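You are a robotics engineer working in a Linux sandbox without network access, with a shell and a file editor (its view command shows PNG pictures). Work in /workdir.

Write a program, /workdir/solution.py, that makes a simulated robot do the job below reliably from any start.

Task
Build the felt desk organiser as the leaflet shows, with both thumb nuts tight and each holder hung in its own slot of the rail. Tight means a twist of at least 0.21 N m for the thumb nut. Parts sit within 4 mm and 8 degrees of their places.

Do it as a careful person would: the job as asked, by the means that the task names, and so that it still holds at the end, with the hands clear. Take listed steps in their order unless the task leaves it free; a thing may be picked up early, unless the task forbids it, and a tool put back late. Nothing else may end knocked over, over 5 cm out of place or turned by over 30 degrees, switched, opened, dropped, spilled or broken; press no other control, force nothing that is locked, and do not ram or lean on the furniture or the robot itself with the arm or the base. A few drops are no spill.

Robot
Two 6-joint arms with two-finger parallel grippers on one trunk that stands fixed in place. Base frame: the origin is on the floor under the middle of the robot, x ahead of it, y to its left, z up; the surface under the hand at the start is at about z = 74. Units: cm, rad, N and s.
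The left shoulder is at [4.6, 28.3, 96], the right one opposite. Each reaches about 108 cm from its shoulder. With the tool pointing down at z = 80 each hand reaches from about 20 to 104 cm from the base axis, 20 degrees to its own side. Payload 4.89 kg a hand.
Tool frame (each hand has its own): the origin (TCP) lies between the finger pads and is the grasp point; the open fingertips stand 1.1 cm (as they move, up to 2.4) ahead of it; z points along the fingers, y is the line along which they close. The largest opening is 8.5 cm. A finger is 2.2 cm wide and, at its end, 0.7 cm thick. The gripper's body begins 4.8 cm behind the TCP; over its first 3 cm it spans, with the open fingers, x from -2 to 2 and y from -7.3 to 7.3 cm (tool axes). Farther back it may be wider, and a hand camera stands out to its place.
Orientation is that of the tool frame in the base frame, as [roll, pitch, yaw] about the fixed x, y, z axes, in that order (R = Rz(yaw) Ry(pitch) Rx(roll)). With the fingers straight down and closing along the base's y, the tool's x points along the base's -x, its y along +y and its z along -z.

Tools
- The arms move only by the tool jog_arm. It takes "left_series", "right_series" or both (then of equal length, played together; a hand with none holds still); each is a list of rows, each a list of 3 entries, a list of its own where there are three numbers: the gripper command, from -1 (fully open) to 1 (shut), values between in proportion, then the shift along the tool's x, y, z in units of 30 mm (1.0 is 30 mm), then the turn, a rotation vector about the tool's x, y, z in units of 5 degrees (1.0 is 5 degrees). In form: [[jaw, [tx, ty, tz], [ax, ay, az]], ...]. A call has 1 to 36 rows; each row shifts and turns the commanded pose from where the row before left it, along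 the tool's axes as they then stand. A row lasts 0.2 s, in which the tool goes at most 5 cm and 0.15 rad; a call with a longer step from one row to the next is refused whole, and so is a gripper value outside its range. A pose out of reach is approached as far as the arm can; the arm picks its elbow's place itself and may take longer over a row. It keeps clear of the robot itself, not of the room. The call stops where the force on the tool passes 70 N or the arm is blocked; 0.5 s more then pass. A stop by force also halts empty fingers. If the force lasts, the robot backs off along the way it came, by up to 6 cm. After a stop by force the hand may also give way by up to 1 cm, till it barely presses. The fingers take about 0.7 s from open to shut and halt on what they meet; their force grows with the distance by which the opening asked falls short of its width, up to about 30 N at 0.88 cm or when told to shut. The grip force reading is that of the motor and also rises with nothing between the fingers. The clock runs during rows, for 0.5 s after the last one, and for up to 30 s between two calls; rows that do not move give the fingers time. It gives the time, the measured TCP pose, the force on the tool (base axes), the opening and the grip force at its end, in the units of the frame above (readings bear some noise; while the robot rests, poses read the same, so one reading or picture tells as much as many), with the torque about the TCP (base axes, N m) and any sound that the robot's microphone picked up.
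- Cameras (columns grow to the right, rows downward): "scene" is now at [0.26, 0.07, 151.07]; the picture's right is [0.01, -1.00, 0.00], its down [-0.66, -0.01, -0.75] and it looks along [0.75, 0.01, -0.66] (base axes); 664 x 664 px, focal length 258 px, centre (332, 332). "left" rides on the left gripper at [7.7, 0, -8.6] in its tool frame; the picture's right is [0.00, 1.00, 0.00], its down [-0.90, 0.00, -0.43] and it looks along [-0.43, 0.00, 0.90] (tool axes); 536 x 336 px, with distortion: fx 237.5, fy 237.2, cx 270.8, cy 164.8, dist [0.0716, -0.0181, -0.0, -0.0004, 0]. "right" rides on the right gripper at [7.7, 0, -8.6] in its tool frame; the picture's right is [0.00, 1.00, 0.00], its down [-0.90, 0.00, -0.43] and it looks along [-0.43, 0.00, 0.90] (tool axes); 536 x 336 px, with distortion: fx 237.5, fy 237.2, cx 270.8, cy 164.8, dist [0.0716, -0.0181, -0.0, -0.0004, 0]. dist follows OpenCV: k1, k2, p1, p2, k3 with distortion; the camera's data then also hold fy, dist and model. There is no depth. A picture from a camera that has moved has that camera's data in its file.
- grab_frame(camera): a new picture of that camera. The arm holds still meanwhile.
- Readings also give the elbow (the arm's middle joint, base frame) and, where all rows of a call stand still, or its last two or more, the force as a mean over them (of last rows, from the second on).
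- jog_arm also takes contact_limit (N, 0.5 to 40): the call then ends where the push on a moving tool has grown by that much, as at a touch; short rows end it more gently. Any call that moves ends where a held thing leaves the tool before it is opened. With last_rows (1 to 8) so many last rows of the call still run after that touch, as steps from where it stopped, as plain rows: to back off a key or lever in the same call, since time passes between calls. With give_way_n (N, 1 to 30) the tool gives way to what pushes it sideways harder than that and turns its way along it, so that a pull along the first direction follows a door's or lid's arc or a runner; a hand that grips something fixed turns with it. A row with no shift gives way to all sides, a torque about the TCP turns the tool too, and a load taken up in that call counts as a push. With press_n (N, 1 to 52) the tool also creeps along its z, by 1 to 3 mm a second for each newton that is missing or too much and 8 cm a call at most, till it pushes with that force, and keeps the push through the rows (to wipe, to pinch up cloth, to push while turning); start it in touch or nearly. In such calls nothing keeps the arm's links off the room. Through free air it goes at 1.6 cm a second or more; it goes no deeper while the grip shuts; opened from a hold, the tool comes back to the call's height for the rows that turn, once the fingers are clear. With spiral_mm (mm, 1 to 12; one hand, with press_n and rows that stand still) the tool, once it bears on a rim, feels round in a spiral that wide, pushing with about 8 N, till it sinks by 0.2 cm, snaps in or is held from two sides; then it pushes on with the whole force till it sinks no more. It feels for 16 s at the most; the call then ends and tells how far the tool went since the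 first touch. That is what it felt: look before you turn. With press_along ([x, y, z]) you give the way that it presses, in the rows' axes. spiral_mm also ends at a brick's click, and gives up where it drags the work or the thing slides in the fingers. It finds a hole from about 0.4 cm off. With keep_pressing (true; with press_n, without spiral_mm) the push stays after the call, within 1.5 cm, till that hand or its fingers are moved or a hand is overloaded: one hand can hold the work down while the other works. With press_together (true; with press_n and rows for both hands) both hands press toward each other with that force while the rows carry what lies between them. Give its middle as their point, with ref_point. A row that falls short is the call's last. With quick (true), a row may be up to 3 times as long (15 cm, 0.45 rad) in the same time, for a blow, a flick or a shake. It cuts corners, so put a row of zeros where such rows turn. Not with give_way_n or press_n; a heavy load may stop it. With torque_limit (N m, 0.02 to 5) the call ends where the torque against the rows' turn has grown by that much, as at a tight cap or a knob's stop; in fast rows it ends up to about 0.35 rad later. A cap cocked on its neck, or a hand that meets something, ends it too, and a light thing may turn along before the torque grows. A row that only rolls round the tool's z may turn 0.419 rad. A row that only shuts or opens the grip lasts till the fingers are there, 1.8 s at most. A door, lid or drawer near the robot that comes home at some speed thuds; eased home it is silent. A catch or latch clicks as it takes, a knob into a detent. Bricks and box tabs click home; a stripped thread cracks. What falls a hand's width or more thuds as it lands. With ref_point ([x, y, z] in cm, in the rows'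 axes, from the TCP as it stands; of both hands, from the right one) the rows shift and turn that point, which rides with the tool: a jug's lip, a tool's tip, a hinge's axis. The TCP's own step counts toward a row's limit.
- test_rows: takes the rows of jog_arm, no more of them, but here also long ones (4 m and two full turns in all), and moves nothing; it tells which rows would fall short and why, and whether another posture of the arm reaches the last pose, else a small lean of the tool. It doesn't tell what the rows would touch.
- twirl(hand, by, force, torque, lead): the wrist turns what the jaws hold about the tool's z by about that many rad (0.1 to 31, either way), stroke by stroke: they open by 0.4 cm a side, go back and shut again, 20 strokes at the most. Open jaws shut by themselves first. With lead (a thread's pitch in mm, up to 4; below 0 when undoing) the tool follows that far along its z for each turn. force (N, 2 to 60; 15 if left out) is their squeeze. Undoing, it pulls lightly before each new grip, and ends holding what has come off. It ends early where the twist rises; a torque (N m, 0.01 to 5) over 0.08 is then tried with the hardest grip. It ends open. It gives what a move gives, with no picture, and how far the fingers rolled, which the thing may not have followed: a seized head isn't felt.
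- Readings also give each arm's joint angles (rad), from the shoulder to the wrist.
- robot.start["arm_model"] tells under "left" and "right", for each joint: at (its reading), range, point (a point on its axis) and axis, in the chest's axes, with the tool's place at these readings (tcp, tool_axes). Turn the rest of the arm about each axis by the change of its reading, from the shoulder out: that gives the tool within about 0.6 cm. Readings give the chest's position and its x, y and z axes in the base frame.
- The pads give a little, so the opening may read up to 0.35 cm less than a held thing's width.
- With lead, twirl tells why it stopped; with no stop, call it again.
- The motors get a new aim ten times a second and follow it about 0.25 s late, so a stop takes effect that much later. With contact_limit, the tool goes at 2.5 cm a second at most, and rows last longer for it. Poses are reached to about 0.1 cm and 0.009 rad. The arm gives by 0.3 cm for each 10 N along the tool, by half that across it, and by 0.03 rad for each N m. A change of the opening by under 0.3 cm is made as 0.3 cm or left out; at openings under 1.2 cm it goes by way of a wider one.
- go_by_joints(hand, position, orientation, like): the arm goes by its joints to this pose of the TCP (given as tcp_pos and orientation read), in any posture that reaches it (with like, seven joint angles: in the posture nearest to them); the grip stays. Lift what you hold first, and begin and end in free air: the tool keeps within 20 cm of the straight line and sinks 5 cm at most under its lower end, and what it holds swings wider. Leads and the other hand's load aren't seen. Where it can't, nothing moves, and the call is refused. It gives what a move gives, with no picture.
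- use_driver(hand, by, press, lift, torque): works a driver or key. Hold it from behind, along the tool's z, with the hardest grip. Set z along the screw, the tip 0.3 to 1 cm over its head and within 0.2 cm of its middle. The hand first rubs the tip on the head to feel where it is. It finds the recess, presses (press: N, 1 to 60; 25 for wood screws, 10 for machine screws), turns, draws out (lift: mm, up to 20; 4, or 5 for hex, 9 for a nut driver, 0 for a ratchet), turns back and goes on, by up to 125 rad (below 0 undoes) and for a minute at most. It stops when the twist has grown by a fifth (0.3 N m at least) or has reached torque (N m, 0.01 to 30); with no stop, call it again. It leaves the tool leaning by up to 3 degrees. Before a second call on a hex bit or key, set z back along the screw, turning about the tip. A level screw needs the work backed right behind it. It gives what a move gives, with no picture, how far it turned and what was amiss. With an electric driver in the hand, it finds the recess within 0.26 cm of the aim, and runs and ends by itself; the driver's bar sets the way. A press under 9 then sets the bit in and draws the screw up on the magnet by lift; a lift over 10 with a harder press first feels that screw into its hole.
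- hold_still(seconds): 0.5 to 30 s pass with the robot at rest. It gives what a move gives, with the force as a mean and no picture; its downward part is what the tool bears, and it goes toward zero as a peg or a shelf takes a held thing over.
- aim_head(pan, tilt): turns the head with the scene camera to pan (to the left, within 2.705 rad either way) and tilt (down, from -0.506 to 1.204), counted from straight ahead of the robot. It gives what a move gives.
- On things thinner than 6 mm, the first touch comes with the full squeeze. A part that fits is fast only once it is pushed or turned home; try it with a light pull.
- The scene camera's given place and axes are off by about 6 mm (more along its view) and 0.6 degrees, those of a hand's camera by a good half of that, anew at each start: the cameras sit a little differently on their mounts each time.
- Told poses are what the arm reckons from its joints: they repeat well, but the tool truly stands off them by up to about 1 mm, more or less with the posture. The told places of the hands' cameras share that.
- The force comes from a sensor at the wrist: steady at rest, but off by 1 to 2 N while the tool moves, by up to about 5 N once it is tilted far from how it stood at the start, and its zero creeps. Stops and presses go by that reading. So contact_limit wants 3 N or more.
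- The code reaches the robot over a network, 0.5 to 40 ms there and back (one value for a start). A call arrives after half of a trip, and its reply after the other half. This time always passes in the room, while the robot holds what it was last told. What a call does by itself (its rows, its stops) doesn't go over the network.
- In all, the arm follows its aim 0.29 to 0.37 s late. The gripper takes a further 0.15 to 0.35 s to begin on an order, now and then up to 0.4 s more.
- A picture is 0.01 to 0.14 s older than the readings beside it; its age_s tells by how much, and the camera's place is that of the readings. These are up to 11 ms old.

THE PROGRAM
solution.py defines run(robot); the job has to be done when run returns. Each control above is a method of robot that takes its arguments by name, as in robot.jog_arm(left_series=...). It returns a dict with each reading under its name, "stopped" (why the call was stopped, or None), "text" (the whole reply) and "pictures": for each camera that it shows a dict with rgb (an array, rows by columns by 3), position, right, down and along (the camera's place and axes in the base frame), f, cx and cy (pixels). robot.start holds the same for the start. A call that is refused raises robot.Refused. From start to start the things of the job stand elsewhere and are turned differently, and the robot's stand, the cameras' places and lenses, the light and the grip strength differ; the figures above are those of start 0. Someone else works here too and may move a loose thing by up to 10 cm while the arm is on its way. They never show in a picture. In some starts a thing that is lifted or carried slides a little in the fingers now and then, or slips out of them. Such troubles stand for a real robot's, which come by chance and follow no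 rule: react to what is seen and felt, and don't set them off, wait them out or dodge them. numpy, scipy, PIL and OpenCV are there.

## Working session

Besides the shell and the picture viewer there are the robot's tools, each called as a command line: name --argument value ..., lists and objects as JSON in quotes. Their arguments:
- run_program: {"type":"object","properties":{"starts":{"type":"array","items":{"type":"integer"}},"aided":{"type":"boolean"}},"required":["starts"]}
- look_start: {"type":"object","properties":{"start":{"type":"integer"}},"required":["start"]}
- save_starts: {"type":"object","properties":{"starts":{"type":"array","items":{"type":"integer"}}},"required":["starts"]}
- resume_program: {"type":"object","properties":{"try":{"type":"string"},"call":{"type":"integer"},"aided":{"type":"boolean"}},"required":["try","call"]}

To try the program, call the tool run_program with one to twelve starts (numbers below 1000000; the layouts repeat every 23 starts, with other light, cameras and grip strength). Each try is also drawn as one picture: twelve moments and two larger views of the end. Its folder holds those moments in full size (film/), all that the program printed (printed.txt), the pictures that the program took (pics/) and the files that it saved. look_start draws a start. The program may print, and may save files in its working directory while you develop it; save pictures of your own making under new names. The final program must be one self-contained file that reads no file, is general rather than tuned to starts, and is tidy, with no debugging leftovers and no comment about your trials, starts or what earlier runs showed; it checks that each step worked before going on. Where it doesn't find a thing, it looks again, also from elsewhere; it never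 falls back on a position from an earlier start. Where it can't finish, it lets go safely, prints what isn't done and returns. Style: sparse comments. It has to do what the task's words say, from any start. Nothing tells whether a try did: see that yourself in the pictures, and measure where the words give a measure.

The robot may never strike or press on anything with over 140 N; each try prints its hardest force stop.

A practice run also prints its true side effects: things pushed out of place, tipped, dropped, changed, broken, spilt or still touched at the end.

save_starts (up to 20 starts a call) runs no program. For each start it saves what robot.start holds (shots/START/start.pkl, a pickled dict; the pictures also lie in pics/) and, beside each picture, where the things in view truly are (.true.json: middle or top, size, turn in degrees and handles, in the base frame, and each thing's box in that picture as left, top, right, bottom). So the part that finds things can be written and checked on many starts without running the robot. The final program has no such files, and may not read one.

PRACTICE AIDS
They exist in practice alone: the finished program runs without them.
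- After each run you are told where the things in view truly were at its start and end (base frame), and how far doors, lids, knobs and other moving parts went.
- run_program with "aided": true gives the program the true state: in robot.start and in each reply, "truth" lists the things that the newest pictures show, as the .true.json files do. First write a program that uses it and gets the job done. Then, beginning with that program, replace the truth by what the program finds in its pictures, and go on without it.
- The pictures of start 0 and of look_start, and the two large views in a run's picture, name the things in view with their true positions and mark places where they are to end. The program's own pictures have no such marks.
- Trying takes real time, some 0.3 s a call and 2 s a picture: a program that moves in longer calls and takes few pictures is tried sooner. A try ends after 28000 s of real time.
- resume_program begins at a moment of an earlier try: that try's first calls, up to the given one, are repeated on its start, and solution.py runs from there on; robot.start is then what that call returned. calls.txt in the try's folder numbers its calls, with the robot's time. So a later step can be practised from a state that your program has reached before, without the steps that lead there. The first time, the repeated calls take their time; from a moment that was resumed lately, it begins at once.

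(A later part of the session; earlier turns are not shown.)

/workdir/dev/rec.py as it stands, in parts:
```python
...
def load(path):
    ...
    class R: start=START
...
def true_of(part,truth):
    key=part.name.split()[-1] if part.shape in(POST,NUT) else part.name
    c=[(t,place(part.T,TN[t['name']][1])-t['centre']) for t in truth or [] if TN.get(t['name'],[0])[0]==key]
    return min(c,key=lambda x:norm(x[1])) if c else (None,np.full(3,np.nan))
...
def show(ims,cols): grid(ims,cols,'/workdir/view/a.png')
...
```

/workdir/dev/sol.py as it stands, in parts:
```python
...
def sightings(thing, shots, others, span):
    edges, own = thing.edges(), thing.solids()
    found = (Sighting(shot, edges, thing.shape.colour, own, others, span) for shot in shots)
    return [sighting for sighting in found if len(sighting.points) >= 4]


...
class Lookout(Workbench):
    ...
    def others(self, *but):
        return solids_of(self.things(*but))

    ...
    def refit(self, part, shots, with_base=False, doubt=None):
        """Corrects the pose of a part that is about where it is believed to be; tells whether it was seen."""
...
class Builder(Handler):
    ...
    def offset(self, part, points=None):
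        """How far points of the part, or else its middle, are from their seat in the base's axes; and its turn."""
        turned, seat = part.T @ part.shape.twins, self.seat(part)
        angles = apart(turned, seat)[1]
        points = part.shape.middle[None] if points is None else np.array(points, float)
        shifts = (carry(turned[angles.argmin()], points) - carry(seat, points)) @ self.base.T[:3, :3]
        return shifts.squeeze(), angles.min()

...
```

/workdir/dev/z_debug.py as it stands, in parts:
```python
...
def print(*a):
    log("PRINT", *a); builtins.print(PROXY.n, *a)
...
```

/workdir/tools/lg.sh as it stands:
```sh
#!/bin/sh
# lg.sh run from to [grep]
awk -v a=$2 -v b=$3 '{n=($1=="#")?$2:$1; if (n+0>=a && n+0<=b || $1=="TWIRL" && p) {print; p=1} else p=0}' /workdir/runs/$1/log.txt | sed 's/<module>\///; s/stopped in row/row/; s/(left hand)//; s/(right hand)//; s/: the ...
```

```bash
cd /workdir; f() { tools/lg.sh $1 $2 $3 "$4" | grep -v TEST | sed 's/base moved[^e]*e[^e]*err/B err/; s/_run_code\///' | cut -c1-220; echo; }; f 021_start32 304 400; f 021_start32 590 636 '^#|STOP'; cd dev; export OMP_NUM_THREADS=1; cat > v.py <<'E'
# v.py RUN/N ... : redo the refit and show it
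from rec import *
ims=[]
for a in sys.argv[1:]:
    r,n=a.split('/'); s,p,shots,st=load(f'{r}/refit_{int(n):04d}.pkl'); wb=st['with_base']
    print(a,s.refit(p,shots,wb,st['doubt']),true_of(p,st['truth'])[1].round(2),s.offset(p))
    for h in shots:
        im=(255*(h.image/255)**.7).astype('uint8'); im=cv2.resize(im,None,fx=1.5,fy=1.5,interpolation=cv2.INTER_CUBIC)
        for t in [p]+[s.base]*wb:
            for f in sightings(t,[h],s.others(t),1.5):
                for q,off,g in zip(f.uv*1.5+.25,f.offset,f.strength): cv2.circle(im,(int(q[0]*16),int(q[1]*16)),18 if t is p else 10,(0,255,0) if g>6 and abs(off)<.8 else (255,0,255),-1,cv2.LINE_AA,4)
        ims.append(im[::-1,::-1] if h.R[2,1]>0 else im)
show(ims,2)
E
python v.py 021_start32/201 021_start35/401 021_start35/484
```

```text
# 304 refit top bar n1 seen [0.75] moved [0.0,-0.01,-0.0] 0.0deg err[-0.06,0.18,0.0] yaw0.5/0.0 tilt0.0/0
  305 t515 take l p[87.01,14.78,81.56] F[0.2,-0.5,0.2] M[0.08,0.03,0.01] w5.19
  306 t518 take l p[86.99,14.74,76.68] F[0.2,-0.1,0.7] M[0.03,0.03,0.0] w5.19
# 307 refit top bar n1 seen [0.67] moved [0.0,-0.01,0.0] 0.0deg err[-0.06,0.18,0.0] yaw0.5/0.0 tilt0.0/0
  308 t520 take/jaws l p[87.07,14.77,76.69] F[0.5,0.2,0.5] M[0.0,0.01,0.01] w2.2
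  309 t521 insert/lift l p[87.05,14.75,78.2] F[0.4,0.0,-1.2] M[0.02,0.05,-0.01] w2.2
  311 t528 insert/travel l p[72.46,-7.84,96.01] F[0.4,0.0,-1.0] M[0.02,0.06,-0.01] w2.2
# 318 refit top bar n3 seen [0.66,0.58] moved [-0.06,0.02,-0.05] 0.4deg err[-0.09,0.09,-0.03] yaw91.5/92.0 tilt0.4/0 B err[-0.04,0.15,0.04] yaw91.5/91.0 tilt0.1/0 off [0.01,0.32,3.17] 0.4
  319 t538 insert l p[72.78,-7.8,95.98] F[0.5,-0.8,-0.3] M[0.14,0.08,-0.02] w2.2
  320 t539 enter/settle l p[72.79,-7.81,95.25] F[0.4,-0.4,-0.4] M[0.09,0.06,0.0] w2.2
  321 t540 enter/settle l p[72.79,-7.91,95.14] F[0.2,-0.4,-0.6] M[0.06,0.02,-0.01] w2.2
  322 t541 enter/settle l p[72.79,-7.79,95.12] F[-0.2,-0.3,-1.2] M[0.06,-0.03,-0.01] w2.2
  323 t542 enter/feel l p[72.79,-7.79,95.11] F[-0.1,-0.2,-1.1] M[0.05,-0.02,-0.01] w2.2
  324 t544 enter/lower l p[72.78,-7.85,94.71] F[0.4,-1.2,-1.1] M[0.14,0.05,0.0] w2.2 STOP row 8  limit
  325 t546 lower/feel l p[72.78,-7.84,94.73] F[0.4,-0.4,-0.6] M[0.09,0.05,-0.02] w2.2
  326 t547 enter/lower l p[72.78,-7.85,94.72] F[0.2,-0.4,-0.8] M[0.09,0.03,-0.01] w2.2
  327 t549 enter/lower l p[72.78,-7.87,94.08] F[1.0,-0.6,0.0] M[0.09,0.15,0.0] w2.2
  328 t550 enter/feel l p[72.77,-7.87,94.1] F[0.9,-0.9,-0.3] M[0.04,0.16,-0.03] w2.2
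  329 t552 seat_down/lower l p[72.75,-7.87,93.87] F[-0.1,-2.4,6.3] M[0.06,0.08,0.01] w2.2
  330 t553 insert/seat_down l p[72.75,-7.87,93.87] F[0.6,-0.7,0.2] M[-0.07,0.06,-0.02] w2.2 STOP row 5  limit
# 334 refit top bar n2 seen [0.69,0.82] moved [-0.04,-0.05,0.02] 0.1deg err[-0.15,0.01,0.04] yaw91.3/91.0 tilt0.4/1 B err[-0.03,0.08,0.04] yaw91.4/91.0 tilt0.1/0 off [-0.02,0.09,1.04] 0.5
  335 t556 let_go/jaws l p[72.74,-7.77,93.87] F[0.3,0.4,0.4] M[-0.03,0.04,-0.01] w3.04
  336 t558 let_go/back_off l p[72.72,-7.78,98.82] F[0.7,0.6,-0.7] M[-0.06,0.1,-0.03] w3.04
# 338 refit top bar n2 seen [0.71,0.82] moved [-0.0,0.02,0.01] 0.1deg err[-0.15,0.03,0.05] yaw91.3/91.0 tilt0.4/0 B err[-0.04,0.1,0.05] yaw91.4/91.0 tilt0.1/0 off [-0.03,0.08,1.04] 0.6
# 338 plan top bar left mount cost 1.3 tool z[0.01,-0.0,-1.0] x[0.02,-1.0,0.0] at [0.0,0.0,2.6]
  342 t562 take/travel l p[72.62,-7.81,103.82] F[-0.3,0.0,-0.6] M[0.03,-0.04,-0.01] w3.04
  343 t564 take/jaws l p[72.62,-7.81,103.82] F[-0.4,0.4,-0.4] M[-0.02,-0.05,-0.02] w5.24
# 344 refit top bar n1 seen [0.71] moved [-0.02,0.01,0.0] 0.4deg err[-0.17,0.03,0.05] yaw91.3/91.0 tilt0.0/0
  345 t565 take l p[72.6,-7.83,98.9] F[0.3,-0.2,0.4] M[0.05,0.05,-0.01] w5.24
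  346 t568 take l p[72.6,-7.83,93.82] F[0.5,0.0,0.5] M[0.02,0.07,0.0] w5.24
# 347 refit top bar n1 seen [0.67] moved [0.01,-0.0,0.0] 0.0deg err[-0.16,0.03,0.05] yaw91.3/91.0 tilt0.0/0
  348 t570 take/jaws l p[72.69,-7.85,93.84] F[2.8,-0.3,0.5] M[0.02,-0.04,0.03] w2.2
  349 t571 seat_down/lower l p[72.68,-7.86,93.84] F[2.5,0.4,6.8] M[0.07,-0.01,-0.13] w2.2
  350 t572 insert/seat_down l p[72.69,-7.86,93.84] F[0.8,0.1,0.4] M[0.07,0.02,-0.06] w2.2 STOP row 4  limit
# 354 refit top bar n2 seen [0.66,0.67] moved [-0.0,0.11,0.06] 0.2deg err[-0.02,0.15,0.09] yaw91.3/91.0 tilt0.2/0 B err[-0.04,0.25,0.05] yaw91.4/91.0 tilt0.1/0 off [-0.05,0.05,1.09] 0.3
  355 t577 let_go/jaws l p[72.58,-7.86,93.83] F[0.1,-0.1,-0.1] M[0.04,0.02,0.0] w3.04
  356 t579 let_go/back_off l p[72.61,-7.85,98.85] F[0.2,-0.3,-0.6] M[0.07,0.02,-0.01] w3.04
# 358 refit top bar n2 seen [0.68,0.7] moved [-0.07,0.01,-0.08] 0.2deg err[-0.1,0.16,0.02] yaw91.5/91.0 tilt0.2/0 B err[-0.04,0.22,0.05] yaw91.4/91.0 tilt0.1/0 off [-0.01,0.12,1.01] 0.3
# 358 plan top bar left mount cost 1.3 tool z[0.0,0.0,-1.0] x[0.03,-1.0,-0.0] at [0.0,0.0,2.6]
  362 t584 take/travel l p[72.54,-7.8,103.85] F[-0.1,-0.8,-0.4] M[0.14,0.0,-0.01] w3.04
  363 t585 take/jaws l p[72.53,-7.8,103.85] F[0.2,-0.7,-0.6] M[0.14,0.02,-0.01] w5.24
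# 364 refit top bar n1 seen [0.73] moved [-0.03,-0.01,0.0] 0.2deg err[-0.12,0.16,0.02] yaw91.5/91.0 tilt0.0/0
  365 t587 take l p[72.59,-7.68,98.78] F[0.6,-0.6,0.4] M[0.11,0.09,0.0] w5.24
  366 t590 take l p[72.57,-7.8,93.86] F[0.2,-0.5,0.5] M[0.1,0.03,0.02] w5.24
# 367 refit top bar n1 seen [0.7] moved [-0.0,-0.0,0.0] 0.0deg err[-0.13,0.16,0.02] yaw91.5/91.0 tilt0.0/0
  368 t591 take/jaws l p[72.69,-7.81,93.88] F[3.7,-0.7,0.6] M[0.05,0.01,0.01] w2.2
  369 t592 seat_down/lower l p[72.69,-7.8,93.87] F[3.2,-2.2,8.8] M[0.09,0.02,0.14] w2.2
  370 t594 insert/seat_down l p[72.7,-7.8,93.87] F[3.9,-0.8,1.2] M[0.07,-0.01,0.02] w2.2 STOP row 4  limit
# 374 refit top bar n2 seen [0.65,0.68] moved [-0.0,0.03,0.03] 0.1deg err[-0.01,0.13,0.09] yaw91.5/91.0 tilt0.4/0 B err[-0.01,0.27,0.06] yaw91.3/91.0 tilt0.1/0 off [-0.09,0.07,1.08] 0.4
  375 t598 let_go/jaws l p[72.69,-7.8,93.88] F[0.6,-0.1,1.0] M[0.04,0.09,0.01] w3.04
  376 t601 let_go/back_off l p[72.54,-7.68,98.93] F[0.3,0.7,-0.3] M[-0.08,0.04,-0.01] w3.04
# 378 refit top bar n2 seen [0.67,0.68] moved [-0.11,0.02,-0.1] 0.2deg err[-0.13,0.15,-0.01] yaw91.7/91.0 tilt0.3/0 B err[-0.07,0.26,0.06] yaw91.5/91.0 tilt0.1/0 off [-0.06,0.12,0.98] 0.4
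# 378 plan top bar left mount cost 1.3 tool z[-0.0,-0.01,-1.0] x[0.03,-1.0,0.01] at [0.0,0.0,2.6]
  382 t605 take/travel l p[72.43,-7.58,103.82] F[0.6,-0.8,0.1] M[0.14,0.09,0.0] w3.04
  383 t606 take/jaws l p[72.42,-7.59,103.84] F[0.6,-0.7,0.1] M[0.12,0.08,-0.01] w5.24
# 384 refit top bar n1 seen [0.68] moved [-0.02,0.0,0.0] 0.3deg err[-0.15,0.15,-0.01] yaw91.6/91.0 tilt0.0/0
  385 t608 take l p[72.55,-7.7,98.82] F[0.5,-0.2,0.5] M[0.05,0.08,-0.01] w5.24
  386 t611 take l p[72.61,-7.74,93.78] F[0.1,-1.0,0.6] M[0.17,0.02,0.01] w5.24
# 387 refit top bar n1 seen [0.68] moved [-0.01,-0.0,0.0] 0.1deg err[-0.16,0.15,-0.01] yaw91.5/91.0 tilt0.0/0
  388 t613 take/jaws l p[72.66,-7.73,93.79] F[3.0,-0.7,0.2] M[0.07,0.04,-0.01] w2.2
  389 t614 insert/seat_down l p[72.66,-7.73,93.79] F[1.1,-0.3,0.1] M[0.06,0.07,0.02] w2.2 STOP row 4  limit
# 393 refit top bar n2 seen [0.7,0.78] moved [-0.09,-0.12,0.08] 0.5deg err[-0.13,0.06,0.06] yaw91.4/91.0 tilt0.3/0 B err[-0.03,0.13,0.06] yaw91.3/91.0 tilt0.1/0 off [-0.02,0.16,1.04] 0.4
  394 t618 let_go/jaws l p[72.55,-7.74,93.78] F[0.4,-0.4,0.4] M[0.09,0.07,0.0] w3.04
  395 t620 let_go/back_off l p[72.59,-7.74,98.79] F[0.2,-0.5,-0.3] M[0.11,0.03,-0.01] w3.04
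# 397 refit top bar n2 seen [0.72,0.82] moved [-0.01,-0.03,0.0] 0.1deg err[-0.14,0.03,0.06] yaw91.4/91.0 tilt0.4/0 B err[-0.05,0.09,0.07] yaw91.4/91.0 tilt0.1/0 off [-0.02,0.15,1.03] 0.5
# 397 plan top bar left mount cost 1.3 tool z[0.01,0.0,-1.0] x[0.02,-1.0,0.0] at [0.0,0.0,2.6]

# 591 refit top bar n2 seen [0.73,0.81] moved [0.03,-0.05,-0.03] 0.4deg err[-0.15,0.02,0.08] yaw91.3/91.0 tilt0.4/0 B err[-0.07,0.07,0.13] yaw91.3/91.0 tilt0.2/0 off [-0.02,0.15,1.0] 0.6
# 591 plan top bar left mount cost 1.3 tool z[0.01,-0.0,-1.0] x[0.02,-1.0,0.0] at [0.0,0.0,2.6]
# 597 refit top bar n1 seen [0.68] moved [-0.0,-0.0,0.0] 0.4deg err[-0.15,0.01,0.08] yaw91.4/91.0 tilt0.0/0
# 600 refit top bar n1 seen [0.73] moved [-0.0,-0.0,0.0] 0.0deg err[-0.15,0.01,0.09] yaw91.4/91.0 tilt0.0/0
  603 t841 insert/seat_down l p[72.68,-7.89,93.97] F[2.0,0.1,1.2] M[0.0,0.02,0.0] w2.2 STOP row 5  limit
# 607 refit top bar n2 seen [0.71,0.68] moved [-0.02,0.15,-0.06] 0.4deg err[-0.05,0.17,0.11] yaw91.3/91.0 tilt0.6/0 B err[-0.04,0.22,0.13] yaw91.5/91.0 tilt0.2/0 off [-0.02,0.08,1.03] 0.6
# 611 refit top bar n2 seen [0.69,0.68] moved [-0.07,0.0,-0.07] 0.2deg err[-0.12,0.17,0.04] yaw91.5/91.0 tilt0.6/0 B err[-0.05,0.2,0.13] yaw91.5/91.0 tilt0.2/0 off [0.01,0.14,0.95] 0.6
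# 611 plan top bar left mount cost 1.3 tool z[-0.0,0.01,-1.0] x[0.03,-1.0,-0.01] at [0.0,0.0,2.6]
# 617 refit top bar n1 seen [0.77] moved [-0.03,-0.01,-0.0] 0.6deg err[-0.15,0.16,0.04] yaw91.5/91.0 tilt0.0/0
# 620 refit top bar n1 seen [0.7] moved [-0.0,-0.0,0.0] 0.0deg err[-0.15,0.16,0.05] yaw91.5/91.0 tilt0.0/0
  622 t862 insert/seat_down l p[72.64,-7.81,93.88] F[1.1,0.0,0.5] M[0.03,0.09,0.02] w2.2 STOP row 5  limit
# 626 refit top bar n2 seen [0.7,0.61] moved [-0.0,0.11,-0.16] 0.6deg err[-0.05,0.18,-0.11] yaw91.3/91.0 tilt0.5/0 B err[0.02,0.22,0.14] yaw91.4/91.0 tilt0.2/0 off [-0.0,0.15,0.8] 0.6
# 630 refit top bar n2 seen [0.66,0.63] moved [-0.05,-0.01,-0.51] 0.7deg err[-0.1,0.17,0.38] yaw91.6/92.0 tilt0.9/0 B err[-0.06,0.19,0.14] yaw91.5/91.0 tilt0.2/0 off [0.03,0.11,0.29] 1.1
# 630 plan first nut right mount cost 1.9 tool z[0.0,-0.0,-1.0] x[-0.87,0.49,-0.0] at [0.0,0.0,2.8]
# 636 refit first nut n1 seen [0.81] moved [0.01,0.09,0.0] 0.0deg err[-0.03,0.1,-0.0] yaw-29.2/-51.0 tilt0.0/0

021_start32/201 True [-0.05  0.14  0.24] (array([0.03701676, 0.02089872, 0.34824664]), np.float64(1.9843076734061023))
021_start35/401 True [ 0.01 -0.03  0.03] (array([0.13330135, 0.00752785, 0.11830638]), np.float64(0.9549466142572324))
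021_start35/484 True [ 0.02  0.3  -0.25] (array([-0.15662873,  0.04573847, -0.24031637]), np.float64(0.8430323609548505))
```

View /workdir/view/a.png

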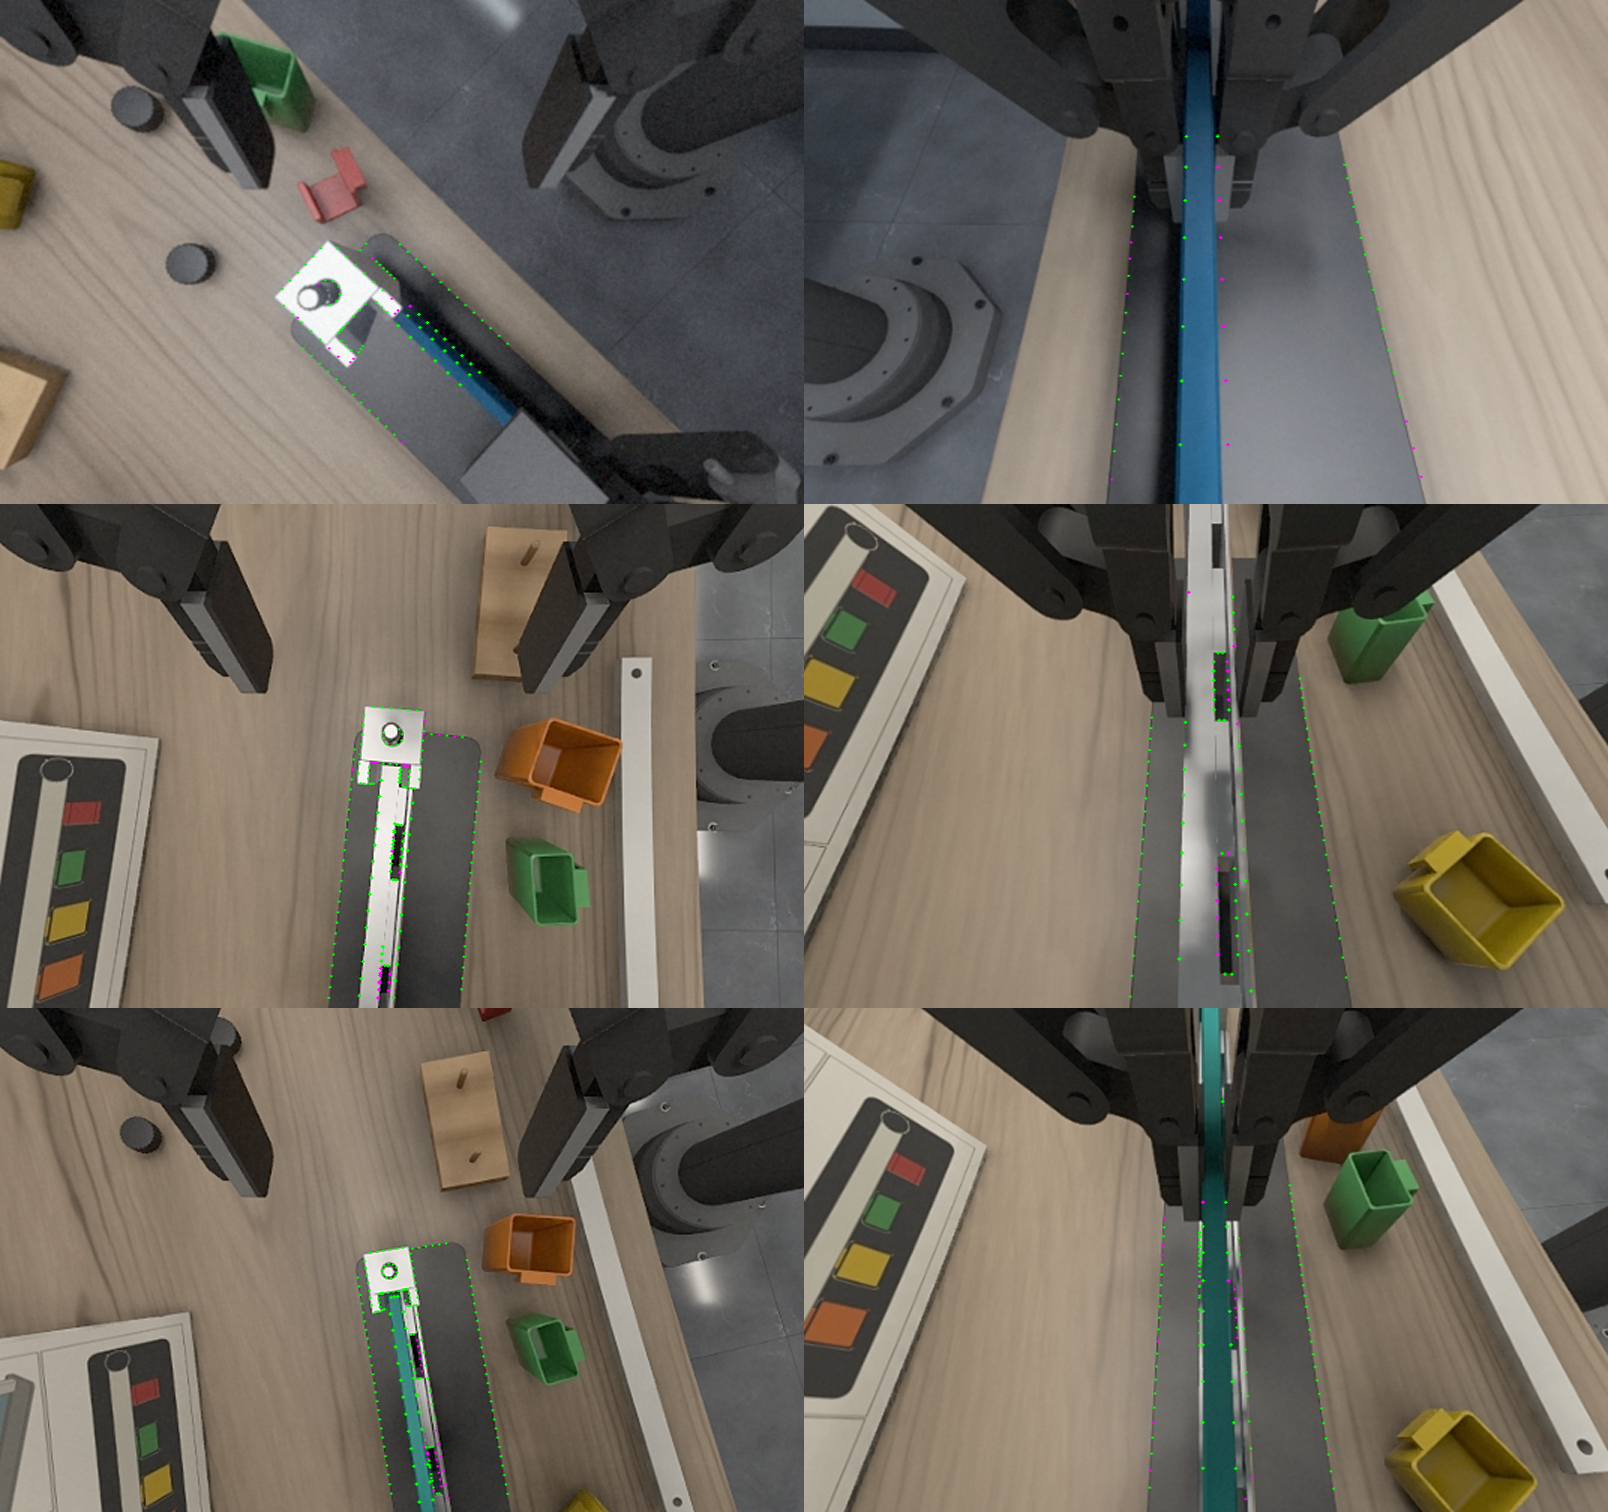

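```bash
cd /workdir; ls; ls dev dev/src; wc -l dev/src/*; free -m
```

```text
__pycache__
dev
pics
runs
shots
solution.py
start0
tools
view
dev:
ba.py
build.sh
col.py
data.py
dbg.sh
dv.py
ed.py
expl.py
f1.txt
f2.txt
fake.py
fall.sh
kin.py
lib0.py
m1.py
m2.py
meas.py
probe.py
probe2.py
probe3.py
rec.py
reg.py
sol.py
src
st.py
survey_old.py
t2.py
t3.py
t4.py
t5.py
t6.py
t7.py
ts.py
tsurvey.py
v.py
x_close.py
x_probe.py
z_debug.py

dev/src:
a_geometry.py
b_parts.py
c_vision.py
d_motion.py
e_looking.py
f_handling.py
g_building.py
   174 dev/src/a_geometry.py
   276 dev/src/b_parts.py
   528 dev/src/c_vision.py
   269 dev/src/d_motion.py
   221 dev/src/e_looking.py
   272 dev/src/f_handling.py
   386 dev/src/g_building.py
  2126 total
               total        used        free      shared  buff/cache   available
Mem:            3984         366        3299          13         550        3618
Swap:              0           0           0
```

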